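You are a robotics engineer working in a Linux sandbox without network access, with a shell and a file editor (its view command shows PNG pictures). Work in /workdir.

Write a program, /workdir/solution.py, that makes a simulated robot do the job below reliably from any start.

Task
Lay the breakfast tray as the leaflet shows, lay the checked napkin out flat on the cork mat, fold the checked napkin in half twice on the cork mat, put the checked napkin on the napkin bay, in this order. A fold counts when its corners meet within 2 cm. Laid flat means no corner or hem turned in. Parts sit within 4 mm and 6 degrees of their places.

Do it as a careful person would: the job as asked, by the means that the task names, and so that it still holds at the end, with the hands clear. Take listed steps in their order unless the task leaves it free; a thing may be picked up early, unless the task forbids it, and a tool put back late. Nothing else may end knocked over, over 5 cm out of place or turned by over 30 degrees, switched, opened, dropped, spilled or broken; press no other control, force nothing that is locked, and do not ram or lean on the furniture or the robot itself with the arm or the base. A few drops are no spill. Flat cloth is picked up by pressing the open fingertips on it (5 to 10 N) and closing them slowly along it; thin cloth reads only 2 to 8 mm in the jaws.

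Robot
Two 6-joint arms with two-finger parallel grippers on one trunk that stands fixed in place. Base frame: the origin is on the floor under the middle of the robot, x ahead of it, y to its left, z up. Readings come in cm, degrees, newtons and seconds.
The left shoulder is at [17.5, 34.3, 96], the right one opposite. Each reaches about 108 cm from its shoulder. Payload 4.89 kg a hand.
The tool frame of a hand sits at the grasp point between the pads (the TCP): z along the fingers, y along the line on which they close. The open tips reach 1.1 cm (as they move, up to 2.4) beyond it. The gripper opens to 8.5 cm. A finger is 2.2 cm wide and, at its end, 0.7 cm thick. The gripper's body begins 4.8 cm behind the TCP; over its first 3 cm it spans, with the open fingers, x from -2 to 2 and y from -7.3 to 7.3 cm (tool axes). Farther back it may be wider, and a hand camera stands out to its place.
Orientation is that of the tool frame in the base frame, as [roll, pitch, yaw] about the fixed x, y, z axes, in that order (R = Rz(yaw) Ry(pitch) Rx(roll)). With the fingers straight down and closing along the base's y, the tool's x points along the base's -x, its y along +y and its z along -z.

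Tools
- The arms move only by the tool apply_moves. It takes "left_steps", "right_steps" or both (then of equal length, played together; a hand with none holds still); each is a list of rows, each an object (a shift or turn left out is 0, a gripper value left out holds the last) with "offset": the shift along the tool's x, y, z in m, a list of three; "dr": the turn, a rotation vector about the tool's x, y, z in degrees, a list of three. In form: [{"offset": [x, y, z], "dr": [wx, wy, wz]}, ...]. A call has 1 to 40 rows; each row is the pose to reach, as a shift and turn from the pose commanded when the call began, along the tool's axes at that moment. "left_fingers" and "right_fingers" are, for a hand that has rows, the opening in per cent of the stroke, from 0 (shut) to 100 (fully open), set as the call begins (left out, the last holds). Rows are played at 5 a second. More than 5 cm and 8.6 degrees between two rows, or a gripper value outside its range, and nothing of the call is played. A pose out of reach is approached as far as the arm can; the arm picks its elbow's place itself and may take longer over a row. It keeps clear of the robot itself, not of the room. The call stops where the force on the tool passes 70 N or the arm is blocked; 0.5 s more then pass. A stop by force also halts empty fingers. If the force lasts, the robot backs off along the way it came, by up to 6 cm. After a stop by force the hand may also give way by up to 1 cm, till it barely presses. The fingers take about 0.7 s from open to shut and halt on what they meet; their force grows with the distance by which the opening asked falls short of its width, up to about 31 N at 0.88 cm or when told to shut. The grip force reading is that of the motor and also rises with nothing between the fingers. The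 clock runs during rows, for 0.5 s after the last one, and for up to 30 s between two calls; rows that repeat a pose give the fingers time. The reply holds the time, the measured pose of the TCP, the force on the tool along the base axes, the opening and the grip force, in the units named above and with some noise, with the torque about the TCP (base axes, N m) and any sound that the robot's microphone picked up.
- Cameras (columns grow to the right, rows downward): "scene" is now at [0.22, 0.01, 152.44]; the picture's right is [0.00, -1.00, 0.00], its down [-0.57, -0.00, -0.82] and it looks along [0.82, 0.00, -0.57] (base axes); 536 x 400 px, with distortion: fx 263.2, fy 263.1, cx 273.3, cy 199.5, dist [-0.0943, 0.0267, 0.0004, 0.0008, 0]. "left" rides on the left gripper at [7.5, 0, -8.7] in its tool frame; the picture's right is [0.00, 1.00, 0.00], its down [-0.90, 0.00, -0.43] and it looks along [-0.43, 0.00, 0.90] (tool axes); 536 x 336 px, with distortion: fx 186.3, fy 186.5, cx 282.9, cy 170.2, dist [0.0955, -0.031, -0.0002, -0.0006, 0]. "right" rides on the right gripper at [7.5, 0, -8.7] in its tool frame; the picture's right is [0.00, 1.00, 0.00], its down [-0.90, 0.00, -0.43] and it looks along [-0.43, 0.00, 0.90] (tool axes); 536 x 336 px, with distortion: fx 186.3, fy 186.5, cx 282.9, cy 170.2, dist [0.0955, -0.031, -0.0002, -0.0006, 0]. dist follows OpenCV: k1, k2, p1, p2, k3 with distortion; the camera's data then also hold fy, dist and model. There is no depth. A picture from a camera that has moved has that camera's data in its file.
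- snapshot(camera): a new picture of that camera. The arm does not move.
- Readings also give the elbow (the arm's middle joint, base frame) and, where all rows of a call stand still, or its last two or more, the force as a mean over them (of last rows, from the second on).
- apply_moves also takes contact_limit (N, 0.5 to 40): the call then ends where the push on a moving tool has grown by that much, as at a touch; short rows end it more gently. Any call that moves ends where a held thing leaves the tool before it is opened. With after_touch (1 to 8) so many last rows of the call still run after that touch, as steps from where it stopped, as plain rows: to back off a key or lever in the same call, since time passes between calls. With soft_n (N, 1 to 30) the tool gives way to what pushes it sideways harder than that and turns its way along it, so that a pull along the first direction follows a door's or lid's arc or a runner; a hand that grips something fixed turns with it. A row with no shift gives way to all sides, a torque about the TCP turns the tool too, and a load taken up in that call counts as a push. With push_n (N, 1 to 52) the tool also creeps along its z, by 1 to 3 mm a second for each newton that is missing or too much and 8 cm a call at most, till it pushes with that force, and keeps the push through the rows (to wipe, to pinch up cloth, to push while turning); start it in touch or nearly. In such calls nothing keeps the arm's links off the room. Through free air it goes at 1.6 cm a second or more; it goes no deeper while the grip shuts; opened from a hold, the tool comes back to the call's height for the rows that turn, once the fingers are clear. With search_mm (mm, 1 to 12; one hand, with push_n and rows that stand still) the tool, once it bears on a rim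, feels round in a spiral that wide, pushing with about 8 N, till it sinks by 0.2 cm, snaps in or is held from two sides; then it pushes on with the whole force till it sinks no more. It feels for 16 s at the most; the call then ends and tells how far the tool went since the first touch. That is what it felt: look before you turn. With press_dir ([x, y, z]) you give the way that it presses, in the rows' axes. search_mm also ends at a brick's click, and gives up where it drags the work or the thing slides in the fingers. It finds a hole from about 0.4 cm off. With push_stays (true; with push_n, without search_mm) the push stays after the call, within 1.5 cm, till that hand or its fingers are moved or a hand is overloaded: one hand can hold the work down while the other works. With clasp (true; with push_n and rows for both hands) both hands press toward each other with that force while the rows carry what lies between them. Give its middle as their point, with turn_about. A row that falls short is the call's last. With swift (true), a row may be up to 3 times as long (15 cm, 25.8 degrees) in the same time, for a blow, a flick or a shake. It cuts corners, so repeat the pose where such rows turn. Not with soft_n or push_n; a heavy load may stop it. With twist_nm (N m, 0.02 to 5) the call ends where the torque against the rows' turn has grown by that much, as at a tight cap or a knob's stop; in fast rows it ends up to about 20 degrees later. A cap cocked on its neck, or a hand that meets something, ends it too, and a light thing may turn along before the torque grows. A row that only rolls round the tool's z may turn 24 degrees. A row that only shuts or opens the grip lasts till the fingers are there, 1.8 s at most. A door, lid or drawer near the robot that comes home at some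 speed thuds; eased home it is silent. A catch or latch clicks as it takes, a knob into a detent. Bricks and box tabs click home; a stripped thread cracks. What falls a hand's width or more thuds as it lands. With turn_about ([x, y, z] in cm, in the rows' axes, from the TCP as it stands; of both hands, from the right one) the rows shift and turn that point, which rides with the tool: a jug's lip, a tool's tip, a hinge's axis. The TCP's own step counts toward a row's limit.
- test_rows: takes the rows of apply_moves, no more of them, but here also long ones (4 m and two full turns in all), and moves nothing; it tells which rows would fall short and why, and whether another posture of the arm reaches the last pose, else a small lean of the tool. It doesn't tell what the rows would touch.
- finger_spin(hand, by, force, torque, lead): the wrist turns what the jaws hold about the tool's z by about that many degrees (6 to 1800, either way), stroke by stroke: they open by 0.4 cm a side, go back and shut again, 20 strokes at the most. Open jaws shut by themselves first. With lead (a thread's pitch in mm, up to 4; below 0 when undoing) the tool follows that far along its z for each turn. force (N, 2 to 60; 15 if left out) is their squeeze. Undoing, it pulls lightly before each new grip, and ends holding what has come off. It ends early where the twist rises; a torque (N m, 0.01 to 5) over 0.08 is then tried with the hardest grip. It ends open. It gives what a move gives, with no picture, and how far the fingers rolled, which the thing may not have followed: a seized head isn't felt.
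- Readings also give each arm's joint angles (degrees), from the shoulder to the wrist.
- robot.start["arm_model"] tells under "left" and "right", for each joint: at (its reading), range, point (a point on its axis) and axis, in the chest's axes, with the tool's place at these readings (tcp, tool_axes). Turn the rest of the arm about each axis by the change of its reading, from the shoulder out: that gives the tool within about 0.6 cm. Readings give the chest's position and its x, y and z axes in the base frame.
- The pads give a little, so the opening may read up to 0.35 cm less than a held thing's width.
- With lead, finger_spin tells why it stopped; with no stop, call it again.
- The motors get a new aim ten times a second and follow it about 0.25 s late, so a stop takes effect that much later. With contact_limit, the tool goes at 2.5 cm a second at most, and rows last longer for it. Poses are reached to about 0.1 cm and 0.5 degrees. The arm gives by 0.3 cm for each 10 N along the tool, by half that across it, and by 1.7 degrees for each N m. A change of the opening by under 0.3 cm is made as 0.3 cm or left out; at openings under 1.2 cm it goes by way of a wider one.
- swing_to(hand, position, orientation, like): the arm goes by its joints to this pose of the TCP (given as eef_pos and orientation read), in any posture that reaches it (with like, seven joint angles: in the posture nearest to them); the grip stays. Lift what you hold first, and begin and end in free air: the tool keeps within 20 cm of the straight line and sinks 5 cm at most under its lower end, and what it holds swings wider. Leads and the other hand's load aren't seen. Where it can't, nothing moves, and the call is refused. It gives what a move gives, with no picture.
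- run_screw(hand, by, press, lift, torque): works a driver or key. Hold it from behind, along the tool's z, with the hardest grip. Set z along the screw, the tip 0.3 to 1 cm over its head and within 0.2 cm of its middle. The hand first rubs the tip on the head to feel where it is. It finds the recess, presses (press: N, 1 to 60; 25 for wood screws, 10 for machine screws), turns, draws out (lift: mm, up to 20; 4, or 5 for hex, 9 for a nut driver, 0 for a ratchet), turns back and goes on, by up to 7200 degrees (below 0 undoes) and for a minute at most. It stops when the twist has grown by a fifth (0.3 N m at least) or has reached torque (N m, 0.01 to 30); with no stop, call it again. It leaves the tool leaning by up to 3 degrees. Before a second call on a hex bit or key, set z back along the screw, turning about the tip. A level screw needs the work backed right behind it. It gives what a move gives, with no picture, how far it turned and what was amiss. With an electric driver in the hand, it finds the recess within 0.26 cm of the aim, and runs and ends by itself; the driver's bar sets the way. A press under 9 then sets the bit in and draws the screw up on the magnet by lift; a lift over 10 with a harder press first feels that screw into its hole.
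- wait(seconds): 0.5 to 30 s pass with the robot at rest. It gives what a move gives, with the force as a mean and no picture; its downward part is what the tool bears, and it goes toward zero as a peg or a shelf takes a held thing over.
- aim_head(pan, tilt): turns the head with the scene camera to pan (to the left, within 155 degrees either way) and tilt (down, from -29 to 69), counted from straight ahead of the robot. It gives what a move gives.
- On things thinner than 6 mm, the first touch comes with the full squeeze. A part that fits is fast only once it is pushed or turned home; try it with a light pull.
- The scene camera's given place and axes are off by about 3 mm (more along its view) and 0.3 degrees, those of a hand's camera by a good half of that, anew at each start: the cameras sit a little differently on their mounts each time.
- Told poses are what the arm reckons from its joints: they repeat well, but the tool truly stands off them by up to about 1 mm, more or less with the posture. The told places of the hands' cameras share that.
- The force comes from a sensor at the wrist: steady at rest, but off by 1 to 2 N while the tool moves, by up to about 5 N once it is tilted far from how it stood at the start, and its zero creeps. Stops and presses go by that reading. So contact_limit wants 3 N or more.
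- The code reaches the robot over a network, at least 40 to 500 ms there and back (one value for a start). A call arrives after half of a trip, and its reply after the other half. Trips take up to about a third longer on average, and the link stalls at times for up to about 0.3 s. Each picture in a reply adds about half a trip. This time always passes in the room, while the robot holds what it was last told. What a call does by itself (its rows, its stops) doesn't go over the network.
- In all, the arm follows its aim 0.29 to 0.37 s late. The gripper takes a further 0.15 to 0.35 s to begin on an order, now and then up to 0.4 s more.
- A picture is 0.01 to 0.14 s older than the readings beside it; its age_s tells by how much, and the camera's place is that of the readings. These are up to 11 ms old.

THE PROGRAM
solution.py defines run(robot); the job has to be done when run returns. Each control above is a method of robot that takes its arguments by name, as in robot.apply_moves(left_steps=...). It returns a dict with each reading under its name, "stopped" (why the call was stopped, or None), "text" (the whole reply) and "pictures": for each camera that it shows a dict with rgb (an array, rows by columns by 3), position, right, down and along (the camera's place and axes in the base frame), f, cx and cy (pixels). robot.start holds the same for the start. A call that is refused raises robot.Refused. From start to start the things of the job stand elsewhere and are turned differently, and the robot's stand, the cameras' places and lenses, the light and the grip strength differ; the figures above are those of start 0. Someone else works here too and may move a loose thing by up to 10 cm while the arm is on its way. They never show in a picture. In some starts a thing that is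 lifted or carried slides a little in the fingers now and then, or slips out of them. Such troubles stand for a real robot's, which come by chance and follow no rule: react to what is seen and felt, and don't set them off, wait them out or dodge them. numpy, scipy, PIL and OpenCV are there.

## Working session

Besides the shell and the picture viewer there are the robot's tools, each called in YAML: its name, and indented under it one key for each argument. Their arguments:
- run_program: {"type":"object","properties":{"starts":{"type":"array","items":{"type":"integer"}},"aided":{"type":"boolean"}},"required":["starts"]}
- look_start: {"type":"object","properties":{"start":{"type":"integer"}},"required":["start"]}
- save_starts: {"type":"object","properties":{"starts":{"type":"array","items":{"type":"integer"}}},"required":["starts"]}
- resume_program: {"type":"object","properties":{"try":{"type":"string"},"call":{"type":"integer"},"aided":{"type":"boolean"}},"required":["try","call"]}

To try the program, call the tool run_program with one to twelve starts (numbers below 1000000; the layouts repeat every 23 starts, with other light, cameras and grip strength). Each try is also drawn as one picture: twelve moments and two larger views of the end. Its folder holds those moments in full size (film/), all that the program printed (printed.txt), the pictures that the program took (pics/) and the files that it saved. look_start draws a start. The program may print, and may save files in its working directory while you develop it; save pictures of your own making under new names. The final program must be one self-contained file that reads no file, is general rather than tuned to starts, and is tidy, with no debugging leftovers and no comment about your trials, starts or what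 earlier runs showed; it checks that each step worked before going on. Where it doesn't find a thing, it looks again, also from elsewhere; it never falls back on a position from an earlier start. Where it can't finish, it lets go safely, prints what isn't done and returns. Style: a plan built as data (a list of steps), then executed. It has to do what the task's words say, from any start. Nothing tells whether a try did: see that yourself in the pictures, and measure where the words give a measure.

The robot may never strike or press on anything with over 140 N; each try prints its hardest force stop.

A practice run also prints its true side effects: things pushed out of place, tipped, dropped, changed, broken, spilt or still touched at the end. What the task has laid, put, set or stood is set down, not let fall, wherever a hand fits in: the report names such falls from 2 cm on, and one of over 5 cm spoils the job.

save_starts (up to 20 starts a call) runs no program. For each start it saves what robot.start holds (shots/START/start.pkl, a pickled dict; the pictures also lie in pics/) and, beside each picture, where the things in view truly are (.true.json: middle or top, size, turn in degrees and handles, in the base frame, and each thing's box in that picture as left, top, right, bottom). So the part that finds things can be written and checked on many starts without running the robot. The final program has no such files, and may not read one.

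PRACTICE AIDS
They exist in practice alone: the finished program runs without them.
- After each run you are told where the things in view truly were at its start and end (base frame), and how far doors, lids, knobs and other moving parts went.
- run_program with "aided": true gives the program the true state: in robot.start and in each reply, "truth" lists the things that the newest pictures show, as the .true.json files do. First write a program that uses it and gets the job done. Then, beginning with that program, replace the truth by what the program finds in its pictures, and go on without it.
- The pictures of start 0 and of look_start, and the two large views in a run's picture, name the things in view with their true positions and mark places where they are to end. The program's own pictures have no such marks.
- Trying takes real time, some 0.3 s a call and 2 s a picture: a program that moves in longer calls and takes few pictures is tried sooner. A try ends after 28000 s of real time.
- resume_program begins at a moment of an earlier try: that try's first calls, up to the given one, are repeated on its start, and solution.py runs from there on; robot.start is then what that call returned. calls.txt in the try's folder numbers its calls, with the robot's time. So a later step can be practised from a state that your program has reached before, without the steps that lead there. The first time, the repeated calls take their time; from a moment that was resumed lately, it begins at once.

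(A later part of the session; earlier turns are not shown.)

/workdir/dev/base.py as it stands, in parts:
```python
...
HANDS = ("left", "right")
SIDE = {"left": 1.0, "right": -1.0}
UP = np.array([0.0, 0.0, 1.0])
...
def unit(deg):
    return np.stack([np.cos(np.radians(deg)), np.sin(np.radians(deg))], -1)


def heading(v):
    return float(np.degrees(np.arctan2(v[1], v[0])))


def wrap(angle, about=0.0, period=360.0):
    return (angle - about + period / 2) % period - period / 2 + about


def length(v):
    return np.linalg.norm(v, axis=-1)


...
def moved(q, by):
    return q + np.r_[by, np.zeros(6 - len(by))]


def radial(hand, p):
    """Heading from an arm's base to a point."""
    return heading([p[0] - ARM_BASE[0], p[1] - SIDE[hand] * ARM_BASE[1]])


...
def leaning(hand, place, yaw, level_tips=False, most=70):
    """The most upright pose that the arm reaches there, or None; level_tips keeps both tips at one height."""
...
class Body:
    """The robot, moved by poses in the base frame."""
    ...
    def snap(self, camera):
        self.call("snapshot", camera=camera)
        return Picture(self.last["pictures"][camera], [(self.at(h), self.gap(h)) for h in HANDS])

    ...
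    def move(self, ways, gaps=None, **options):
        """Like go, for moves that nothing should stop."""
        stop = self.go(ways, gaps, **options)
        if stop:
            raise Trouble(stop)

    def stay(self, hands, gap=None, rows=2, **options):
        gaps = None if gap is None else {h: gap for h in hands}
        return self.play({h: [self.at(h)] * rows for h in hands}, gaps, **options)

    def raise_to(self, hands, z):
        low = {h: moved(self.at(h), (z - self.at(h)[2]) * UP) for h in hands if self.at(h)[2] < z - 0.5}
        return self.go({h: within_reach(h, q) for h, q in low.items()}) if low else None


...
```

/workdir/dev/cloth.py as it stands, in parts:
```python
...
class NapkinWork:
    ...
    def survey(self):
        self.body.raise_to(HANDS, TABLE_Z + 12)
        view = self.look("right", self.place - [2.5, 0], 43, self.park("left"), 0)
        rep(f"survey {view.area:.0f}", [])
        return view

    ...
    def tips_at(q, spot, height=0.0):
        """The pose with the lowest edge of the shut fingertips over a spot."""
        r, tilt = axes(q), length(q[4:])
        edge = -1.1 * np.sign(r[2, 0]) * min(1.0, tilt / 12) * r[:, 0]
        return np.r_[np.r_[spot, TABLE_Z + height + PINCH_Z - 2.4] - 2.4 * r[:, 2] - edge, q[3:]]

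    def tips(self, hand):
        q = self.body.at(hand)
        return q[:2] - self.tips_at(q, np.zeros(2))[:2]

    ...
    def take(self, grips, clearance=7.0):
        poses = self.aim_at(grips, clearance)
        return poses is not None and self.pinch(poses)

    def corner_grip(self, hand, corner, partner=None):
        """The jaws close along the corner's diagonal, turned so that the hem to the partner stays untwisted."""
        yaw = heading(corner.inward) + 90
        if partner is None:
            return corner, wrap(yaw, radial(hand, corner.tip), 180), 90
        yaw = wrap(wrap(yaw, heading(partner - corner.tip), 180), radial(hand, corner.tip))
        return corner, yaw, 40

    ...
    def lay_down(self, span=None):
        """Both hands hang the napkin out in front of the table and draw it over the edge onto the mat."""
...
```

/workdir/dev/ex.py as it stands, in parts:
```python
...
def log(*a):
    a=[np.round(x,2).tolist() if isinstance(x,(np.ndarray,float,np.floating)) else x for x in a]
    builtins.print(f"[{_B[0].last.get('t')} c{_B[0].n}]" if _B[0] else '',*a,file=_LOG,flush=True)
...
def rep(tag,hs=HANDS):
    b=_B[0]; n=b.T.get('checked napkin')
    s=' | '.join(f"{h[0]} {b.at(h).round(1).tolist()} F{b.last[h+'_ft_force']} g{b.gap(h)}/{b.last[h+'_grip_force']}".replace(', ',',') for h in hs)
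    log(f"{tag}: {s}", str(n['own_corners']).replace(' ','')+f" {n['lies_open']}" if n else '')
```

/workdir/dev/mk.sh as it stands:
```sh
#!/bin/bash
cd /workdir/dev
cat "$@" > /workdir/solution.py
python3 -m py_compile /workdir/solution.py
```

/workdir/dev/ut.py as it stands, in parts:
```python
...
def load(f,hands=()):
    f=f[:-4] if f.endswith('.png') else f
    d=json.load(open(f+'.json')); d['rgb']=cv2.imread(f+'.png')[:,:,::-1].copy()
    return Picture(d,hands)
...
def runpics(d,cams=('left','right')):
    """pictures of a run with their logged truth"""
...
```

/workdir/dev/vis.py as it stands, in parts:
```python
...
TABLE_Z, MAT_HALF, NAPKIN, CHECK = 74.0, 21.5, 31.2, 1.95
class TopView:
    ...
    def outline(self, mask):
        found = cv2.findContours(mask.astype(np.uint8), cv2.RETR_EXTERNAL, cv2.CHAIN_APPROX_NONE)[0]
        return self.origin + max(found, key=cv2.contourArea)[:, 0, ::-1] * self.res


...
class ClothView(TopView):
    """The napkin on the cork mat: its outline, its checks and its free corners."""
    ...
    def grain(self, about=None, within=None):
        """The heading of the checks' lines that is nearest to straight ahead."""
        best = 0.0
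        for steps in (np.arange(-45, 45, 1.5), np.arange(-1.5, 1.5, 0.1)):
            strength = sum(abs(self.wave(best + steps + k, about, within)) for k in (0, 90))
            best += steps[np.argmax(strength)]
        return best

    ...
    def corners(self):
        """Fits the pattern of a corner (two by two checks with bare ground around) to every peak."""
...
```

View /workdir/start0/pics/000_scene.png

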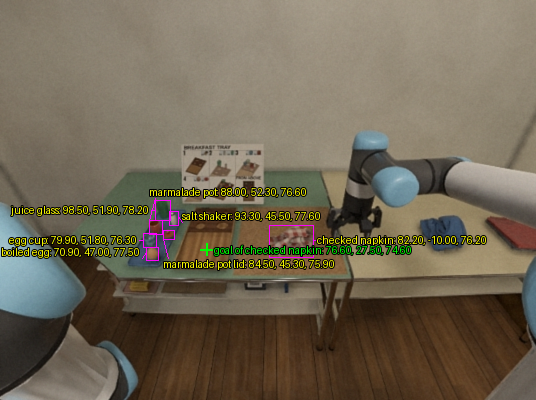

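```bash
cd /workdir; cat dev/e11.py; cat dev/kin.py dev/ut.py dev/sheet.py dev/zoom.py dev/viewrun.py; ls runs/018_start4 runs/018_start4/pics; cat shots/0/*.true.json 2>/dev/null | head -c 3000; ls shots/0
```

```text
def run(robot):
    b = Body(robot)
    b.snap('scene')
    M=np.array(b.T['napkin bay']['top'])[:2]+[8.4,-34.5]
    w=NapkinWork(b,M)
    def shots(tag,hs=HANDS):
        for h in hs: b.snap(h)
        rep(tag,hs)
    def along(ps): return {h:[p[h] for p in ps] for h in HANDS}
    def tipped(h,tip,yaw,lean):
        q=pose(np.zeros(3),yaw,lean); q[:3]=tip-2.4*axes(q)[:,2]; return q
    try:
        v=w.survey()
        g=v.grain(); mid=v.on_line(v.on_line(v.middle,g,12),g+90,12)
        c=mid-(15.6-3.4)*unit(g); half=13.5
        def pair(c,g,z,lean=0): return {h:tipped(h,np.r_[c+SIDE[h]*half*unit(g+90),74.2+z],g-90*SIDE[h],lean*unit(g)) for h in HANDS}
        b.move(along([pair(c,g,6),pair(c,g,0.2)]),{h:4.2 for h in HANDS},step=3,rest=1)
        b.stay(HANDS,rows=4,push_n=7); shots('pushed'); b.stay(HANDS,0,rows=5,push_n=7); log(b.last['text'][:400]); shots('shut')
        y=M[1]; X=M[0]+11; L=26
        b.move(along([pair(c,g,3),pair(np.array([M[0]-8,y]),0,24,15),pair(np.array([X,y]),0,29,40)]),step=4,rest=2); shots('hung')
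        path=[pair(np.array([X-29.5*np.sin(a),y]),0,(L+0.7)*np.cos(a)+0.3,40*(1-a/1.57)) for a in np.radians([3,12,24,36,50,65,80,90])]
        b.move(along(path),step=2.5,rest=1); shots('laid')
        b.stay(HANDS,rows=4,push_n=5); b.stay(HANDS,5,rows=6,push_n=5); shots('spread')
        b.move({h:moved(b.at(h),6*UP) for h in HANDS}); shots('clear')
        v=w.survey()
        # drag to the edge and take by the faces
        g=v.grain(); mid=v.on_line(v.on_line(v.middle,g,12),g+90,12); half=12.5
        c=mid-(15.6-5.5)*unit(g); edge=M[0]-23.5; c1=np.array([edge-2.6+5.5,mid[1]])
        b.move(along([pair(c,g,6),pair(c,g,0.2)]),{h:0 for h in HANDS},step=3,rest=1)
        b.stay(HANDS,rows=4,push_n=4)
        z=b.at('left')[2]-76.6
        b.go(pair(c1,0,z),step=1,push_n=4,rest=1); shots('dragged')
        b.move(along([pair(c1,0,6),pair(c1-[8,0],0,10,45),pair(c1-[13,0],0,4,88),pair(c1-[10,0],0,0,88)]),{h:7 for h in HANDS},rest=1); shots('front')
        b.move(pair(np.array([edge-0.4,mid[1]]),0,0,88),step=1.5,rest=1); shots('at')
        b.stay(HANDS,0,rows=6); shots('shut')
        b.move(pair(np.array([edge,mid[1]]),0,6,70)); shots('up')
    except Exception: print(traceback.format_exc()[-300:])


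SIDE = {"left": 1.0, "right": -1.0}
ARM_BASE, ARM_OFFSET, WRIST_LINK, HAND_LINK, ARM_REACH = np.array([6.0, 42.0, 96.0]), 13.4, 10.0, 24.2, 80.0


def stretch(h, p, r):
    """Distance from the shoulder to the wrist that a tool pose needs."""
    w = p - HAND_LINK * r[:, 2] - ARM_BASE * [1, SIDE[h], 1]
    pan = np.arctan2(w[1], w[0]) + SIDE[h] * np.arcsin(min(1.0, ARM_OFFSET / np.hypot(w[0], w[1])))
    across = np.array([-np.sin(pan), np.cos(pan), 0.0])
    link = np.cross(r[:, 2], across)
    w = w - WRIST_LINK * link / np.linalg.norm(link)
    return float(np.linalg.norm(w - across * (w @ across)))


def radial(h, p):
    """Heading from an arm's base to a point, in degrees."""
    return float(np.degrees(np.arctan2(p[1] - SIDE[h] * ARM_BASE[1], p[0] - ARM_BASE[0])))
import sys,json,pickle,glob,os
sys.path.insert(0,'/workdir/dev')
for _m in os.environ.get('MODS','base vis').split(): exec(compile(open(f'/workdir/dev/{_m}.py').read(),_m,'exec'))
def load(f,hands=()):
    f=f[:-4] if f.endswith('.png') else f
    d=json.load(open(f+'.json')); d['rgb']=cv2.imread(f+'.png')[:,:,::-1].copy()
    return Picture(d,hands)
def truth(s):
    T={}
    for c in ['scene','left','right']:
        for t in json.load(open(f'/workdir/shots/{s%23}/pics/000_{c}.true.json'))['things']: T[t['name']]=t
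    return T
def ortho(p,x0,x1,y0,y1,z,res):
    xs=np.arange(x1,x0,-res);ys=np.arange(y1,y0,-res)
    X,Y=np.meshgrid(xs,ys,indexing='ij')
    px=p.project(np.stack([X,Y,np.full_like(X,z)],-1)).astype(np.float32)
    return cv2.remap(p.rgb,px[...,0],px[...,1],cv2.INTER_CUBIC)
def save(f,im): cv2.imwrite(f,im[:,:,::-1] if im.ndim==3 else im)
def grid(ims,cols):
    H=max(i.shape[0] for i in ims);W=max(i.shape[1] for i in ims)
    ims=[cv2.copyMakeBorder(i,0,H-i.shape[0],0,W-i.shape[1],0) for i in ims]
    while len(ims)%cols: ims.append(np.zeros_like(ims[0]))
    return np.vstack([np.hstack(ims[k:k+cols]) for k in range(0,len(ims),cols)])
def label(im,t):
    im=np.ascontiguousarray(im)
    cv2.putText(im,str(t),(3,14),0,0.5,(0,0,0),3);cv2.putText(im,str(t),(3,14),0,0.5,(255,255,0),1);return im

def runpics(d,cams=('left','right')):
    """pictures of a run with their logged truth"""
    fs=[f for f in sorted(glob.glob(d+'/pics/*.png')) if '/000_' not in f]
    T=json.load(open(d+'/truths.json'))
    for f,t in zip(fs,T):
        if t['cam'] not in cams: continue
        p=load(f,[(np.array(t['q'][h]) if 'q' in t else oldq(t['pose'][h]),t['gap'][h]) for h in HANDS])
        p.f=f;p.t=t;p.T={x['name']:x for x in t['truth'] or []}
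        p.start=int(d.rstrip('/').split('start')[-1].split('_')[0]); p.M=np.array(truth(p.start)['napkin bay']['top'])+[8.4,-34.5,-.6]
        yield p
def draw(v,cs=(),tr=None,crop=None,name=''):
    im=np.clip(v.rgb.astype(float)*1.35,0,255).astype(np.uint8); im[~v.seen]=im[~v.seen]//2+np.array([0,0,60],np.uint8)
    im=np.ascontiguousarray(im[::-1,::-1]); n=im.shape[0]
    P=lambda xy: tuple(int(round(n-1-k)) for k in ((np.array(xy[:2])-v.origin)/v.res)[::-1])
    if getattr(v,'area',0): cv2.polylines(im,[np.array([P(x) for x in v.outline(v.cloth)])],True,(0,255,255),1)
    for k,c in enumerate(tr or []): cv2.circle(im,P(c),7,(0,90,255),2 if c[2]<74.5 else 1)
    for c in cs:
        if c.score<0.35: continue
        col=(0,255,0) if c.score>0.65 else (255,255,0)
        for e in c.edges: cv2.line(im,P(c.tip),P(c.tip+2*e),col,1)
        q=np.array(P(c.tip-2.2*c.inward))-[14,-4]
        cv2.putText(im,f"{'WPR'[c.kind]}{c.score*100:.0f}",tuple(int(x) for x in q),0,0.5,(0,0,0),3)
        cv2.putText(im,f"{'WPR'[c.kind]}{c.score*100:.0f}",tuple(int(x) for x in q),0,0.5,col,1)
    if crop and getattr(v,'area',0):
        cx,cy=P(v.middle); h=int(crop/v.res); im=cv2.copyMakeBorder(im,h,h,h,h,0)[cy:cy+2*h,cx:cx+2*h]
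    return label(im,name)

def oldq(v):
    b=Body.__new__(Body); b.yaw={'left':0}; b.last={'left_orientation':v[3:],'left_eef_pos':v[:3]}
    return b.at('left')
#!/usr/bin/env python3
"""sheet.py out cols scale [flip] files..."""
import sys,cv2,numpy as np,os
out,cols,sc=sys.argv[1],int(sys.argv[2]),float(sys.argv[3]); fs=sys.argv[4:]
flip=fs[0]=='flip'
if flip: fs=fs[1:]
ims=[]
for f in fs:
    im=cv2.imread(f)
    if flip and 'scene' not in f: im=im[::-1,::-1].copy()
    im=cv2.resize(im,None,fx=sc,fy=sc,interpolation=cv2.INTER_CUBIC if sc>1 else cv2.INTER_AREA)
    p=f.split('/'); lab=(p[-3].split('_')[-1].replace('start','s')+' ' if len(p)>2 and p[-2] in('pics','film') else (p[-2].split('_')[-1].replace('start','s')+' ' if len(p)>1 else ''))+p[-1][:-4]
    cv2.putText(im,lab,(3,13),0,0.45,(0,0,0),3);cv2.putText(im,lab,(3,13),0,0.45,(0,255,255),1)
    ims.append(im)
H=max(i.shape[0] for i in ims);W=max(i.shape[1] for i in ims)
ims=[cv2.copyMakeBorder(i,0,H-i.shape[0],0,W-i.shape[1],0) for i in ims]
while len(ims)%cols: ims.append(np.zeros_like(ims[0]))
cv2.imwrite(out,np.vstack([np.hstack(ims[k:k+cols]) for k in range(0,len(ims),cols)]))
"""zoom.py out cols half rundir [lo hi]: crops of hand pictures round the napkin corner nearest to the TCP"""
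from ut import *
out,cols,half=sys.argv[1],int(sys.argv[2]),float(sys.argv[3]); ims=[]
for d in sys.argv[4:]:
  d,*rng=d.split(':'); lo,hi=(int(x) for x in rng) if rng else (0,9999)
  for p in runpics('/workdir/runs/'+d):
    if not lo<=p.t['n']<=hi or p.pos[2]>101 or 'checked napkin' not in p.T: continue
    C=np.array(p.T['checked napkin']['own_corners']); c=C[np.argmin(length(C-p.t['q'][p.t['cam']][:3]))]
    u=p.project(c[None])[0]; r=half*186/((c-p.pos)@p.R[2]); s=110/r
    A=np.array([[s,0,110-s*u[0]],[0,s,110-s*u[1]]])
    im=cv2.warpAffine(p.rgb,A,(220,220),flags=cv2.INTER_CUBIC); im=np.clip(im*1.5,0,255).astype(np.uint8)
    for k,x in enumerate(p.project(C)): cv2.circle(im,tuple(int(v) for v in A@np.r_[x,1]),3,[(255,255,255),(0,255,0),(255,0,0),(0,90,255)][k],1)
    im=np.ascontiguousarray(im[::-1,::-1])
    ims.append(label(im,f"s{p.start} c{p.t['n']} {p.t['cam'][0]}"))
save(out,grid(ims,cols))
"""viewrun.py out cols scale dirs... : top views of the non-close-up pictures"""
from ut import *
out,cols,sc=sys.argv[1],int(sys.argv[2]),float(sys.argv[3]); ims=[]
for d in sys.argv[4:]:
    d,*rng=d.split(':'); lo,hi=(int(x) for x in rng) if rng else (0,9999)
    for p in runpics('/workdir/runs/'+d):
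        if p.pos[2]<98 or not lo<=p.t['n']<=hi: continue
        v=ClothView(p,p.M,p.M[:2]+[-4,-1],24)
        ims.append(draw(v,v.corners(),p.T.get('checked napkin',{}).get('own_corners'),None,f"s{p.start} c{p.t['n']} {p.t['cam'][0]} {v.area:.0f}"))
save(out,cv2.resize(grid(ims,cols),None,fx=sc,fy=sc,interpolation=cv2.INTER_AREA)); print(len(ims))
runs/018_start4:
calls.txt
film
film.png
log.txt
pics
printed.txt
solution.py
truths.json

runs/018_start4/pics:
023_right.json
023_right.png
024_scene.json
024_scene.png
026_right.json
026_right.png
030_left.json
030_left.png
031_right.json
031_right.png
034_left.json
034_left.png
035_right.json
035_right.png
037_left.json
037_left.png
038_right.json
038_right.png
041_left.json
041_left.png
042_right.json
042_right.png
045_left.json
045_left.png
047_right.json
047_right.png
049_left.json
049_left.png
050_right.json
050_right.png
054_right.json
054_right.png
059_left.json
059_left.png
060_right.json
060_right.png
pics
start.pkl
```

```bash
cd /workdir; python3 - <<'E'
import json
T=json.load(open('runs/018_start4/truths.json'))
for t in T[-1]['truth']:
    if 'napkin' in t['name']: print(t)
E
cat runs/018_start4/log.txt | cut -c1-420
cat > dev/e12.py <<'E'

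def run(robot):
    b = Body(robot)
    b.snap('scene')
    M=np.array(b.T['napkin bay']['top'])[:2]+[8.4,-34.5]
    w=NapkinWork(b,M); w.place=M+[-4.5,2]
    def shots(tag,hs=HANDS):
        for h in hs: b.snap(h)
        rep(tag,hs)
    def along(ps): return {h:[p[h] for p in ps] for h in HANDS}
    try:
        v=w.survey()
        cs=sorted([c for c in v.corners() if c.score>0.6],key=lambda c:c.tip[0])[:2]
        cs.sort(key=lambda c:-c.tip[1])
        w.take({'left':w.corner_grip('left',cs[0],cs[1].tip),'right':w.corner_grip('right',cs[1],cs[0].tip)})
        shots('taken')
        w.lay_down(NAPKIN-5); shots('laid')
        q0={h:b.at(h) for h in HANDS}; p0={h:w.tips(h) for h in HANDS}; o={h:unit(q0[h][3]+90*SIDE[h]) for h in HANDS}
        def at(s,z): return {h:w.tips_at(q0[h],p0[h]+s*o[h],z) for h in HANDS}
        b.move(at(0,0.1)); b.stay(HANDS,5,rows=4); shots('opened')
        z=-0.3
        b.move(along([at(0,z),at(2.5,z),at(3.2,z)]),step=0.5,rest=1); shots('toppled')
        b.move(along([at(4.0,z+0.7),at(5.0,z+0.7)]),step=0.4,rest=1); shots('risen')
        b.move(along([at(5.0,3),at(0,3)]),step=2,rest=1); shots('back')
        b.move(along([at(0,z),at(3.0,z),at(3.9,z+0.7),at(5.2,z+0.7)]),step=0.5,rest=1); shots('second')
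        b.move(along([at(5.2,3),at(0,3)]),step=2,rest=1); shots('back')
        b.move(along([at(2,3),at(2,0.5)]),{h:0 for h in HANDS},step=2,rest=2); b.stay(HANDS,rows=4,push_n=6); shots('stamp')
        b.move(along([at(2,3),at(0,5)]),{h:8.5 for h in HANDS},step=2,rest=1); shots('after')
        v=w.survey()
    except Exception: print(traceback.format_exc()[-300:])
E
cd dev; ./mk.sh base.py vis.py ex.py cloth.py e12.py
```

```text
{'name': 'checked napkin', 'centre': [72.6, -10.8, 74.1], 'corners': [[85.7, 4.3, 74.7], [63.1, 4.9, 74.1], [61.0, -25.8, 74.6], [87.1, -25.7, 74.1]], 'top_z': 75.4, 'own_corners': [[63.8, 5.0, 74.3], [61.0, -25.8, 74.6], [87.1, -25.7, 74.1], [85.7, 4.3, 74.7]], 'lies_open': 0.77}
{'name': 'napkin bay', 'top': [76.6, 22.5, 74.6], 'size': [19.6, 19.6], 'yaw': -90.0}
[35.9 c3] survey 966:  [[64.7,2.0,74.1],[64.8,-29.3,74.3],[95.4,-29.3,74.1],[95.3,0.0,74.5]] 0.97
[42.3 c7] pushed: l [67.9,-0.5,76.4,-91.1,0.1,-0.2] F[-2.5,1.3,11.6] g4.19/1.7 | r [67.3,-27.2,76.3,88.7,0.1,0.1] F[-1.5,-0.4,8.6] g4.29/1.6 [[64.7,2.0,74.1],[64.8,-29.3,74.0],[95.4,-29.3,74.1],[95.3,0.0,74.5]] 0.97
[49.5 c8] t: 49.5
left_eef_pos: [67.87, -0.51, 76.56]
left_orientation: [179.6, 0.4, 88.9]
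left_ft_force: [0.1, -1.3, 5.4]
left_mean force: [-0.67, -0.32, 6.56]
left_moment: [0.03, -0.04, 0.01]
left_finger_gap: 0.79
left_grip_force: 39.8
left_joint angles: [24.1, 49.0, 0.0, 77.4, 126.9, 89.8, -67.0]
left_elbow: [35.02, 28.19, 123.9]
right_eef_pos: [67.36, -27.2, 76.53]
right_orientation: [-180.0, 0.2, -91.3
[49.5 c10] shut: l [67.9,-0.5,76.6,-91.1,0.4,-0.4] F[0.1,-1.3,5.4] g0.79/39.8 | r [67.4,-27.2,76.5,88.7,0.0,0.2] F[0.1,-0.9,8.9] g0.2/9.4 [[66.5,2.0,74.1],[65.8,-29.2,74.1],[94.1,-29.3,74.1],[93.9,0.4,74.7]] 0.91
[53.7 c13] hung: l [94.5,1.4,104.6,-90.0,39.7,0.6] F[0.2,-0.1,0.5] g0.79/40.2 | r [94.4,-25.5,104.6,90.0,39.9,0.1] F[0.9,-0.1,-0.6] g0.2/9.4 [[96.0,3.9,101.4],[96.0,-27.5,101.2],[98.7,-26.7,75.9],[95.9,2.9,77.1]] 0.12
[59.3 c16] laid: l [66.5,1.4,76.8,-90.1,0.2,-0.6] F[0.0,0.3,0.1] g0.79/40.6 | r [66.5,-25.6,76.9,90.1,0.0,0.0] F[-0.3,-0.6,1.1] g0.2/9.0 [[65.2,3.9,74.2],[64.9,-27.3,74.1],[89.0,-26.2,74.1],[87.2,3.5,74.7]] 0.75
[64.3 c20] spread: l [66.6,1.4,76.3,-90.1,-0.0,-0.4] F[-1.2,0.7,4.6] g5.08/1.5 | r [66.6,-25.6,76.2,90.1,0.4,-0.2] F[-0.3,-0.2,4.4] g5.05/0.5 [[63.0,3.7,74.2],[64.8,-27.6,74.1],[89.5,-24.4,74.1],[85.3,5.1,74.6]] 0.75
[66.1 c23] clear: l [66.5,1.4,82.1,-90.1,0.2,-0.5] F[-0.2,0.1,-0.3] g5.05/0.0 | r [66.6,-25.6,82.1,90.1,0.2,-0.1] F[-0.3,-0.5,0.0] g5.02/0.0 [[62.9,3.5,74.3],[64.8,-27.5,74.1],[89.5,-24.4,74.1],[85.3,5.1,74.6]] 0.75
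[71.3 c26] survey 740:  [[62.9,3.5,74.3],[64.8,-27.5,74.1],[89.5,-24.4,74.1],[85.3,5.1,74.6]] 0.75
[79.4 c31] dragged: l [64.4,1.6,76.6,-90.1,0.0,-0.0] F[-1.0,-0.6,3.5] g0.0/36.2 | r [64.4,-23.3,76.6,90.0,0.1,-0.1] F[1.6,-0.5,4.3] g0.0/35.2 [[63.8,5.0,74.3],[61.0,-25.8,74.6],[87.1,-25.7,74.1],[85.7,4.3,74.7]] 0.77
[83.2 c32]    SHORT {'left': ([52.0, 1.7, 74.3, -90.0, 88.0, 0.0], [50.8, 1.8, 80.6, -89.6, 73.8, 0.2]), 'right': ([52.0, -23.3, 74.3, 90.0, 88.0, 0.0], [51.2, -23.4, 81.3, 90.0, 70.7, 0.2])} ['right hand out of reach, approached as far as the arm can: row 12 (row 12: joint 4 at its end (1 is at the shoulder); short by 0.6 cm and 3.0 degrees)', "left joints allow a turn about the tool's z of: [100.0, -250.0]"]
```

resume_program:
  try: "009_start4"
  call: 16
  aided: true

```text
start 4: the program ran to its end; ended at 71 s after 25 calls; force stops 0; side effects: bt napkin is still touched; picture: runs/019_start4/film.png
truly, at the start (base frame, cm): juice glass middle [98.1, 48.2, 78.2], turned 1.0 degrees; salt shaker middle [93.2, 41.6, 77.6], turned 1.0 degrees; marmalade pot middle [87.6, 48.2, 76.6], turned 1.0 degrees; egg cup middle [77.4, 48.4, 76.3], turned 1.0 degrees; marmalade pot lid middle [82.2, 42.2, 75.8], turned 1.0 degrees; boiled egg middle [70.7, 42.3, 77.5], turned 1.0 degrees; checked napkin middle [82.1, -15.5, 75.8], its own corners [[75.9, -15.2, 74.1], [84.4, -24.1, 74.2], [94.5, -18.2, 74.1], [78.9, -3.4, 74.1]], 26% lying open; cork mat top [85.0, -12.0, 74.0], turned -90.0 degrees; napkin bay top [76.6, 22.5, 74.6], turned -90.0 degrees
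truly, at the end (base frame, cm): juice glass middle [98.1, 48.2, 78.2], turned 1.0 degrees; marmalade pot middle [87.6, 48.2, 76.6], turned 1.0 degrees; checked napkin middle [81.4, -10.4, 74.1], its own corners [[96.7, 2.4, 74.5], [95.2, -25.3, 75.4], [65.3, -25.1, 74.3], [67.5, 5.1, 74.9]], 98% lying open; cork mat top [85.0, -12.0, 74.0], turned -90.0 degrees; napkin bay top [76.6, 22.5, 74.6], turned -90.0 degrees; breakfast tray middle [85.0, 22.5, 74.9], turned -90.0 degrees; breakfast leaflet middle [121.8, 23.5, 87.3], turned -93.0 degrees; crockery tray middle [84.7, 45.5, 75.0], turned -89.0 degrees; address label middle [93.5, 4.5, 34.5], turned -90.0 degrees
call last):
  File "solution.py", line 655, in run
    b.move(along([at(4.0,z+0.7),at(5.0,z+0.7)]),step=0.4,rest=1); shots('risen')
    ~~~~~~^^^^^^^^^^^^^^^^^^^^^^^^^^^^^^^^^^^^^^^^^^^^^^^^^^^^^^
  File "solution.py", line 197, in move
    raise Trouble(stop)
<run_path>.Trouble: the arm fell short
```

```bash
cd /workdir; cut -c1-330 runs/019_start4/log.txt; cd dev; python3 zoom.py ../tmp/z.png 8 4 019_start4
```

```text
[35.8 c3] survey 966:  [[64.7,2.0,74.1],[64.8,-29.3,74.3],[95.4,-29.3,74.1],[95.3,0.0,74.5]] 0.97
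[41.1 c5] aim left [64.48, 2.16] 0.95 [([64.68, 2.11], np.float64(0.99))]
[41.1 c6] aim right [64.46, -29.28] 0.95 [([64.68, -29.27], np.float64(0.99))]
[45.9 c8] pushed: l [65.6,1.0,76.4,-138.3,0.5,-0.5] F[-0.6,-0.2,8.6] g3.46/1.3 | r [65.6,-28.3,76.4,134.6,-0.1,0.1] F[-0.3,-1.1,6.5] g3.46/0.3 [[64.7,2.0,74.1],[64.8,-29.3,74.3],[95.4,-29.3,74.1],[95.3,0.0,74.5]] 0.97
[49.3 c10] pinched: l [65.5,0.9,77.6,-138.4,0.1,-0.4] F[-0.2,-7.4,-0.2] g0.13/44.8 | r [65.6,-28.1,77.6,134.7,-0.1,0.6] F[-0.3,7.1,-0.5] g0.17/44.3 [[65.4,0.8,75.1],[65.6,-28.2,75.4],[94.2,-29.3,74.1],[94.0,0.3,74.7]] 0.97
[49.3 c12] taken: l [65.5,0.9,77.6,-138.4,0.1,-0.4] F[-0.2,-7.4,-0.2] g0.13/44.8 | r [65.6,-28.1,77.6,134.7,-0.1,0.6] F[-0.3,7.1,-0.5] g0.17/44.3 [[65.4,0.8,75.1],[65.6,-28.2,75.4],[94.2,-29.3,74.1],[94.0,0.3,74.7]] 0.97
[53.9 c13] hung: l [56.1,2.5,108.6,-49.7,0.0,0.4] F[-0.3,0.3,0.0] g0.13/44.4 | r [56.1,-22.6,108.7,49.9,-0.2,-0.6] F[0.9,0.1,-0.1] g0.17/44.9 [[56.2,2.4,106.1],[56.1,-22.5,106.5],[52.2,-27.4,79.2],[52.2,2.1,76.7]] 0.19
[55.8 c14]    stop: stopped in row 3 (left hand): the force on the tool changed by as much as was asked; the commanded pose now li
[55.8 c14] taut: l [56.0,4.3,108.7,-49.8,-0.1,0.2] F[-0.3,-2.3,0.0] g0.13/45.1 | r [56.0,-24.2,108.6,50.0,-0.1,-0.4] F[0.4,1.7,0.0] g0.17/44.8 [[56.1,4.2,106.2],[56.0,-24.2,106.5],[56.3,-27.8,78.8],[54.6,1.8,76.7]] 0.12
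[55.8 c14] width 27.72
[60.4 c15] laid: l [94.9,3.4,77.4,-50.2,10.1,-12.0] F[0.0,0.4,0.1] g0.13/44.4 | r [94.7,-24.3,77.2,50.0,-0.1,-0.0] F[0.5,-0.9,0.4] g0.17/44.6 [[95.4,2.7,75.1],[94.7,-24.2,75.1],[65.2,-25.2,74.3],[67.4,5.0,74.9]] 0.97
[60.4 c17] laid: l [94.9,3.4,77.4,-50.2,10.1,-12.0] F[0.0,0.4,0.1] g0.13/44.4 | r [94.7,-24.3,77.2,50.0,-0.1,-0.0] F[0.5,-0.9,0.4] g0.17/44.6 [[95.4,2.7,75.1],[94.7,-24.2,75.1],[65.2,-25.2,74.3],[67.4,5.0,74.9]] 0.97
[64.9 c21] opened: l [94.9,3.3,76.9,-49.9,10.2,-11.9] F[-0.2,0.4,0.3] g5.02/0.1 | r [94.7,-24.3,76.8,50.0,-0.1,0.1] F[-0.1,-0.7,0.9] g5.02/0.0 [[94.3,0.8,75.1],[94.5,-24.5,75.2],[65.2,-25.2,74.3],[67.5,5.0,74.9]] 0.96
[68.5 c24] toppled: l [97.2,5.5,76.6,-50.4,10.4,-12.1] F[0.0,0.1,0.5] g5.02/0.0 | r [97.1,-26.3,76.3,50.0,-0.1,0.1] F[0.4,-0.5,0.6] g5.02/0.0 [[96.7,2.4,74.5],[95.0,-25.1,75.2],[65.3,-25.1,74.3],[67.5,5.1,74.9]] 0.98
[71.0 c25]    SHORT {'left': ([98.8, 6.6, 77.3, -50.2, 10.1, -12.0], [97.2, 5.5, 76.6, -50.4, 10.4, -12.1]), 'right': ([98.5, -27.5, 77.1, 50.0, -0.1, -0.0], [97.3, -26.5, 76.5, 50.0, 0.1, 0.0])} ['left hand out of reach, approached as far as the arm can: row 1 (row 1: joint 3 at its end (1 is at the shoulder); short by 0.5 cm a
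```

View /workdir/tmp/z.png

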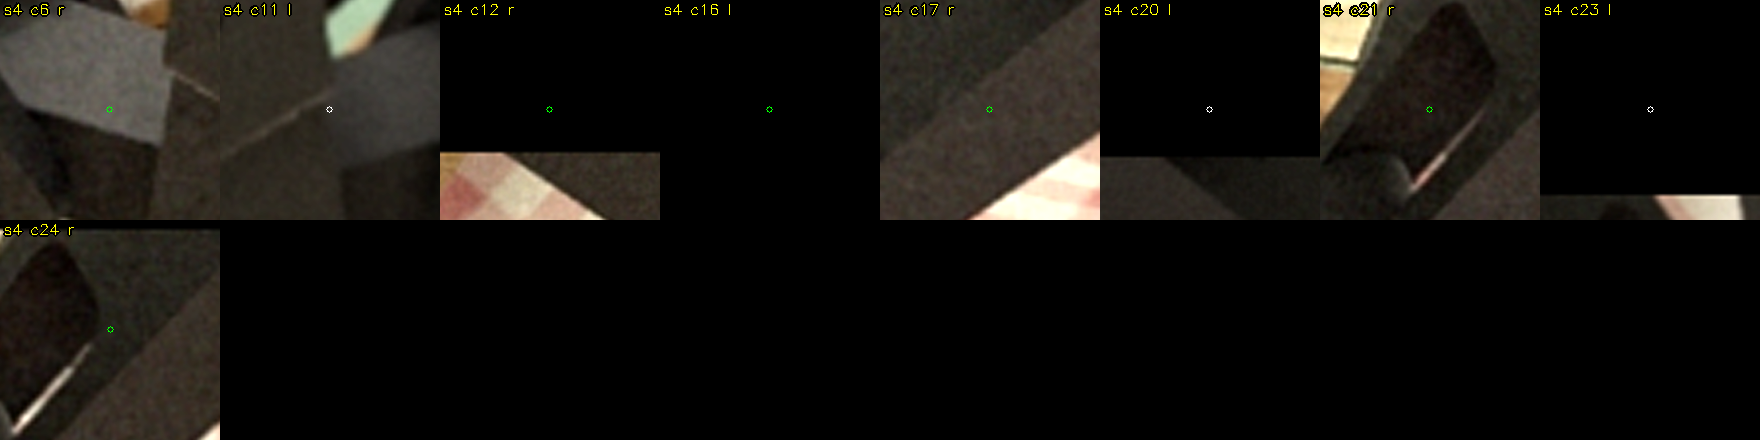

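```bash
cd /workdir/dev; sed -i "s/    for f,t in zip(fs,T):/    for f,t in zip(fs[-len(T):],T):/" ut.py; python3 zoom.py ../tmp/z.png 5 4 019_start4
```

```text
(no output)
```

View /workdir/tmp/z.png

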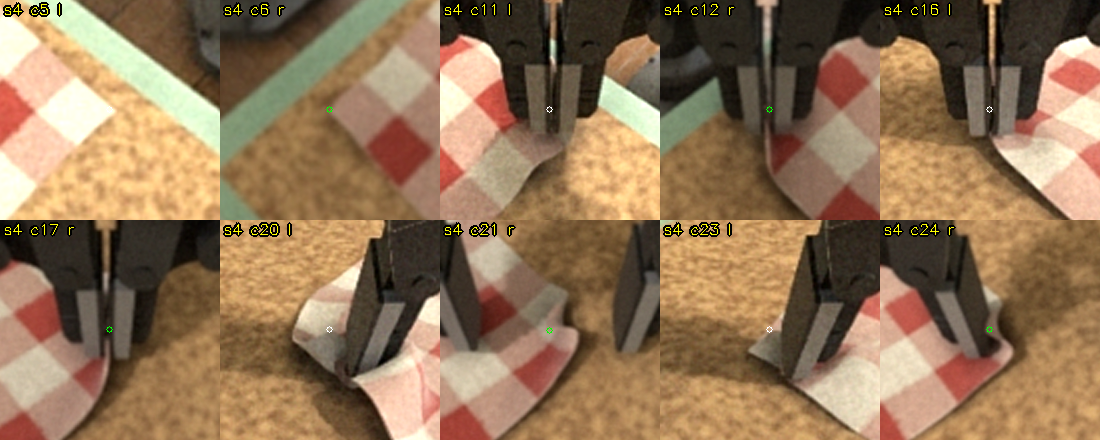

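```bash
cd /workdir
cat runs/019_start4/calls.txt | tail -14 | cut -c1-120
cd dev; python3 - <<'E'
s=open('vis.py').read()
s+='''
    def quad(self):
        """The outline as four straight hems."""
        line = self.outline(self.cloth)
        normals = unit(self.grain() + np.array([0, 90, 180, 270]))
        slopes = np.arange(-0.1, 0.101, 0.01)
        hems, dents = [], []
        for k in range(4):
            out, run = (line - self.middle) @ normals[k], (line - self.middle) @ normals[(k + 1) % 4]
            side = (out > 0.5 * out.max()) & (run > run.min() + 3.5) & (run < run.max() - 3.5)
            level = out[side] - slopes[:, None] * run[side]
            offsets = np.percentile(level, [50, 70, 85], axis=1)
            miss = level - offsets[..., None]
            cost = (np.minimum(np.abs(miss), 0.5) + np.maximum(miss - 0.5, 0)).mean(-1) + 0.3 * np.abs(slopes)
            i, j = np.unravel_index(np.argmin(cost), cost.shape)
            hems.append(np.r_[normals[k] - slopes[j] * normals[(k + 1) % 4], offsets[i, j]])
            dents.append(-np.percentile(miss[i, j], 3))
        pairs = [np.array([hems[k], hems[(k + 1) % 4]]) for k in range(4)]
        return Quad(self.middle + [np.linalg.solve(p[:, :2], p[:, 2]) for p in pairs], line, max(dents))


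class Quad:
    """Where the hems meet (far left, near left, near right, far right), and how far the cloth stays short of that."""

    def __init__(self, tips, outline, dent):
        self.tips, self.dent, self.middle = tips, dent, tips.mean(0)
        self.sides = length(tips - np.roll(tips, 1, 0))
        runs = [np.roll(tips, k, 0) - tips for k in (1, -1)]
        inward = sum(r / length(r)[:, None] for r in runs)
        self.inward = inward / length(inward)[:, None]
        self.short = np.array([((outline - t) @ i).min() for t, i in zip(tips, self.inward)])
'''
open('vis.py','w').write(s)
E
cat > t2.py <<'E'
from ut import *
import time
for d in sys.argv[1:]:
    for p in runpics('/workdir/runs/'+d):
        n=p.T.get('checked napkin')
        if p.pos[2]<106 or not n or n['lies_open']<0.75: continue
        v=ClothView(p,p.M); t=time.time(); q=v.quad(); C=np.array(n['own_corners'])
        C=np.array([C[np.argmin(length(C[:,:2]-t_))] for t_ in q.tips])
        print(d[-7:],p.t['n'],n['lies_open'],round(v.area),'sides',q.sides.round(1),'dent',round(q.dent,1),'short',q.short.round(1),'true',length(C[:,:2]-q.tips).round(1),(C[:,2]-74).round(1))
E
python3 t2.py 009_start0 009_start2 009_start4 009_start7 009_start13 009_start15 018_start4 019_start4
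```

```text
28 49.8 s snapshot
29 53.9 s apply_moves
30 55.8 s apply_moves
31 60.4 s apply_moves
32 60.6 s snapshot
33 60.9 s snapshot
34 62.0 s apply_moves
35 64.9 s apply_moves
36 65.1 s snapshot
37 65.3 s snapshot
38 68.5 s apply_moves
39 68.6 s snapshot
40 68.9 s snapshot
41 71.0 s apply_moves
_start0 27 0.82 807 sides [31.4 26.8 30.9 29. ] dent 7.0 short [ 3.3  0.6 -0.2  0.8] true [11.7  0.3  0.6  1.5] [0.1 0.1 0.1 0.9]
_start0 31 0.83 829 sides [31.4 27.3 31.  29.5] dent 7.2 short [ 3.7  0.6 -0.2 -0.3] true [11.8  0.7  0.3  1.6] [0.1 0.1 0.1 1.3]
_start0 42 0.83 829 sides [30.6 27.7 31.3 30.1] dent 6.9 short [ 3.9  1.5  0.5 -0.1] true [11.9  1.7  0.7  1.6] [0.1 0.1 1.  1.3]
_start0 67 0.8 791 sides [31.2 25.8 31.3 28.3] dent 7.0 short [ 3.5  0.9  0.6 -0. ] true [11.2  0.8  0.4  1.3] [0.1 0.1 1.  1.8]
_start0 71 0.8 805 sides [31.1 25.9 31.4 28.3] dent 7.0 short [ 3.1  1.   0.5 -1. ] true [10.9  1.   0.7  1.8] [0.1 0.1 1.  1.3]
_start0 96 0.95 928 sides [30.1 32.  31.4 30.2] dent 6.9 short [1.5 0.8 0.6 1.4] true [3.4 1.2 0.7 3.5] [0.8 0.1 0.1 1.3]
_start0 100 0.97 953 sides [30.6 31.1 31.2 31.1] dent 0.8 short [0.2 0.8 1.6 2.1] true [1.7 1.1 0.8 3.8] [1.7 0.1 0.1 1.3]
_start0 125 0.88 847 sides [27.7 31.8 32.  28.5] dent 5.2 short [2.2 2.9 1.2 2.5] true [2.8 4.1 1.6 1. ] [2.2 1.4 1.  2.3]
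_start0 129 0.89 886 sides [27.9 31.6 31.9 28.6] dent 1.2 short [ 0.6  2.9  1.3 -1.8] true [0.9 4.  1.6 1.1] [0.1 1.4 1.  2.3]
_start2 27 0.76 764 sides [29.8 28.9 32.1 28.2] dent 6.7 short [ 7.7  0.7  0.2 -1.1] true [17.6  0.8  0.8  1.1] [0.1 0.1 0.1 0.6]
_start2 31 0.76 779 sides [30.9 26.2 31.5 28.3] dent 7.2 short [ 4.2  0.8 -0.2 -0.6] true [15.1  1.   0.1  2.1] [0.1 0.1 0.1 1.4]
_start2 45 0.99 971 sides [30.7 31.4 31.7 32. ] dent 2.5 short [0.7 0.  2.7 0.6] true [1.4 0.3 1.1 1.9] [0.8 0.1 0.1 1.4]
_start4 16 0.97 961 sides [30.4 31.6 31.4 31. ] dent 1.2 short [1.2 0.4 1.7 0.4] true [1.  0.6 0.6 0.4] [0.5 0.1 0.3 0.1]
_start4 63 0.83 747 sides [30.2 26.4 31.2 29.5] dent 7.0 short [3.9 0.3 0.6 2.9] true [3.8 0.7 0.9 3.3] [4.6 0.1 0.6 0.1]
_start4 67 0.85 845 sides [30.  29.6 31.2 29.6] dent 6.7 short [4.  0.3 0.6 1.8] true [3.8 0.6 0.9 3.2] [0.2 0.1 0.6 0.1]
_start4 81 0.97 955 sides [30.9 31.4 31.2 30.8] dent 1.7 short [ 1.1  0.7  2.5 -0.4] true [2.7 0.6 2.4 1.2] [1.4 0.1 1.4 1.7]
_start4 93 0.96 957 sides [31.1 30.9 31.1 30.9] dent 0.5 short [1.  0.9 1.8 0.2] true [2.5 0.8 2.3 1.1] [1.4 0.1 1.4 1.4]
_start7 31 0.77 761 sides [30.7 29.3 31.  28.4] dent 7.3 short [ 7.6  0.7 -0.  -0.7] true [20.1  0.6  0.3  1.2] [0.1 0.1 0.1 1.4]
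_start7 42 0.76 769 sides [29.9 29.6 31.4 28.7] dent 7.1 short [ 7.2  1.2  0.7 -0.7] true [19.6  1.1  0.7  1.2] [0.1 0.1 1.2 1.3]
_start7 80 0.76 757 sides [25.8 30.2 23.1 31. ] dent 6.9 short [-1.7  0.7  0.8  0.2] true [1.8 7.8 0.6 1.2] [0.  0.1 0.1 1.2]
_start7 94 0.78 773 sides [23.4 31.1 26.5 30.8] dent 0.6 short [ 0.7 -0.2  0.3  1.3] true [8.8 4.  0.8 2.9] [0.5 1.  0.1 1. ]
start13 27 0.75 711 sides [31.  29.2 31.3 28.6] dent 7.8 short [1.6 0.5 2.7 7.2] true [ 2.2  0.5  0.4 20.7] [0.8 0.2 0.1 0.1]
start13 40 0.93 924 sides [29.4 30.8 31.5 31.6] dent 1.9 short [0.6 0.9 2.5 0.6] true [3.6 0.9 0.4 2.6] [1.2 0.1 0.3 1.2]
start15 45 0.98 970 sides [30.6 31.4 31.3 31.5] dent 0.7 short [1.6 0.3 1.4 0.2] true [3.3 0.2 0.5 1.2] [0.6 0.1 1.1 1.3]
start15 112 0.83 838 sides [29.4 27.7 31.  30.6] dent 5.9 short [ 2.9  1.4  0.1 -0.7] true [10.4  1.2  0.2  0.3] [0.1 0.1 0.1 1. ]
start15 141 0.75 772 sides [31.3 29.2 31.1 28.6] dent 7.6 short [ 7.7  1.   0.1 -0.5] true [20.   0.9  0.2  2.3] [0.1 0.1 0.1 0.5]
_start4 3 0.97 966 sides [30.6 31.6 31.2 30.9] dent 0.3 short [1.1 0.4 0.3 0.6] true [1.  0.6 0.7 0.5] [0.5 0.1 0.3 0.1]
_start4 26 0.75 740 sides [31.1 22.6 31.6 24.2] dent 0.4 short [ 0.9 -0.2  0.4  0.4] true [1.1 0.  0.6 0.5] [0.6 0.3 0.1 0.1]
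_start4 3 0.97 966 sides [30.4 31.5 31.4 30.9] dent 0.4 short [1.2 0.3 0.4 0.5] true [0.9 0.6 0.7 0.4] [0.5 0.1 0.3 0.1]
```

```bash
cd /workdir/dev; cat > e13.py <<'E'

def run(robot):
    b = Body(robot)
    b.snap('scene')
    M=np.array(b.T['napkin bay']['top'])[:2]+[8.4,-34.5]
    w=NapkinWork(b,M); w.place=M+[-4.5,2]
    def comb(h,tip,inward,short,rise):
        q=leaning(h,np.r_[tip-inward,TABLE_Z+6],wrap(heading(inward)+90,radial(h,tip),180),True)
        at=lambda s,z: w.tips_at(q,tip+s*inward,z)
        s0=2*short+2.2
        b.move({h:[at(s0,8),at(s0,3)]},{h:0},rest=1); b.snap(h); rep('before',[h])
        b.move({h:at(s0,0.1)},step=1,rest=1)
        if rise: b.move({h:[at(short+0.9,0.1),at(short,0.8),at(short-0.9,0.8),at(short-1.2,0.1)]},step=0.4,rest=1)
        else: b.move({h:at(0.3,0.1)},step=0.6,rest=1)
        b.snap(h); rep('combed',[h])
        b.move({h:[moved(b.at(h),3*UP),at(2,4)]},{h:8.5},rest=3); b.snap(h); rep('after',[h])
        b.raise_to([h],TABLE_Z+14)
    try:
        b.raise_to(HANDS,TABLE_Z+10)
        for rise in (0,1):
            v=w.survey(); q=v.quad(); log('short',q.short,q.sides,q.dent)
            for k,h in enumerate(['left','left','right','right']):
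                if q.short[k]>0.8: comb(h,q.tips[k],q.inward[k],q.short[k],rise)
        v=w.survey(); q=v.quad(); log('short',q.short,q.sides,q.dent)
    except Exception: print(traceback.format_exc()[-300:])
E
./mk.sh base.py vis.py ex.py cloth.py e13.py
```

```text
(no output)
```

resume_program:
  try: "019_start4"
  call: 37
  aided: true

```text
start 4: the program ran to its end; ended at 101 s after 25 calls; force stops 0; side effects: none; picture: runs/020_start4/film.png
truly, at the start (base frame, cm): juice glass middle [98.1, 48.2, 78.2], turned 1.0 degrees; salt shaker middle [93.2, 41.6, 77.6], turned 1.0 degrees; marmalade pot middle [87.6, 48.2, 76.6], turned 1.0 degrees; egg cup middle [77.4, 48.4, 76.3], turned 1.0 degrees; marmalade pot lid middle [82.2, 42.2, 75.8], turned 1.0 degrees; boiled egg middle [70.7, 42.3, 77.5], turned 1.0 degrees; checked napkin middle [82.1, -15.5, 75.8], its own corners [[75.9, -15.2, 74.1], [84.4, -24.1, 74.2], [94.5, -18.2, 74.1], [78.9, -3.4, 74.1]], 26% lying open; cork mat top [85.0, -12.0, 74.0], turned -90.0 degrees; napkin bay top [76.6, 22.5, 74.6], turned -90.0 degrees
truly, at the end (base frame, cm): juice glass middle [98.1, 48.2, 78.2], turned 1.0 degrees; salt shaker middle [93.2, 41.6, 77.6], turned 1.0 degrees; marmalade pot middle [87.6, 48.2, 76.6], turned 1.0 degrees; egg cup middle [77.4, 48.4, 76.3], turned 1.0 degrees; marmalade pot lid middle [82.2, 42.2, 75.8], turned 1.0 degrees; boiled egg middle [70.7, 42.3, 77.5], turned 1.0 degrees; checked napkin middle [81.3, -10.4, 74.1], its own corners [[97.2, 3.7, 75.1], [94.5, -24.5, 75.2], [65.2, -25.2, 74.3], [66.7, 5.7, 74.7]], 99% lying open; cork mat top [85.0, -12.0, 74.0], turned -90.0 degrees; napkin bay top [76.6, 22.5, 74.6],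 turned -90.0 degrees; breakfast tray middle [85.0, 22.5, 74.9], turned -90.0 degrees; crockery tray middle [84.7, 45.5, 75.0], turned -89.0 degrees
```

```bash
cd /workdir; cut -c1-250 runs/020_start4/log.txt; cd dev; python3 zoom.py ../tmp/z.png 6 4.5 020_start4
```

```text
[71.1 c5] survey 970:  [[96.3,2.4,75.2],[94.5,-24.5,75.2],[65.2,-25.2,74.3],[67.4,5.0,74.9]] 0.98
[71.1 c5] short [1.61, 1.37, 0.49, 0.74] [30.92, 31.24, 31.55, 31.24] 0.4
[75.3 c7] before: l [93.4,0.8,79.8,-47.8,16.0,-17.8] F[0.2,0.6,0.6] g0.0/33.6 [[96.3,2.4,75.2],[94.5,-24.5,75.2],[65.2,-25.2,74.3],[67.4,5.0,74.9]] 0.98
[80.1 c10] combed: l [97.2,4.2,77.0,-47.9,16.4,-17.8] F[0.0,0.4,0.0] g0.0/33.4 [[97.3,4.3,74.2],[94.5,-24.5,75.2],[65.2,-25.2,74.3],[67.4,5.0,74.9]] 0.98
[82.2 c12] after: l [95.9,3.1,80.9,-48.1,16.2,-17.9] F[0.2,0.7,0.2] g8.51/0.1 [[97.2,3.7,75.1],[94.5,-24.5,75.2],[65.2,-25.2,74.3],[67.4,5.0,74.9]] 0.98
[87.8 c15] before: l [69.5,2.6,79.8,41.9,0.1,0.1] F[-0.5,0.0,0.3] g0.0/36.4 [[97.2,3.7,75.1],[94.5,-24.5,75.2],[65.2,-25.2,74.3],[67.4,5.0,74.9]] 0.98
[92.8 c18] combed: l [66.5,5.9,76.8,41.9,-0.4,0.0] F[0.2,0.0,0.1] g0.0/36.0 [[97.2,3.7,75.1],[94.5,-24.5,75.2],[65.2,-25.2,74.3],[66.5,5.8,74.0]] 0.99
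[94.8 c20] after: l [67.5,4.7,80.7,42.1,0.2,0.1] F[-0.3,0.7,-0.4] g8.51/0.2 [[97.2,3.7,75.1],[94.5,-24.5,75.2],[65.2,-25.2,74.3],[66.7,5.7,74.7]] 0.99
[98.7 c23] survey 980:  [[97.2,3.7,75.1],[94.5,-24.5,75.2],[65.2,-25.2,74.3],[66.7,5.7,74.7]] 0.99
[98.7 c23] short [0.65, 0.32, 0.57, 0.71] [30.97, 31.46, 31.59, 31.15] 0.26
[100.6 c25] survey 980:  [[97.2,3.7,75.1],[94.5,-24.5,75.2],[65.2,-25.2,74.3],[66.7,5.7,74.7]] 0.99
[100.6 c25] short [0.72, 0.32, 0.58, 0.64] [30.97, 31.46, 31.59, 31.15] 0.26
```

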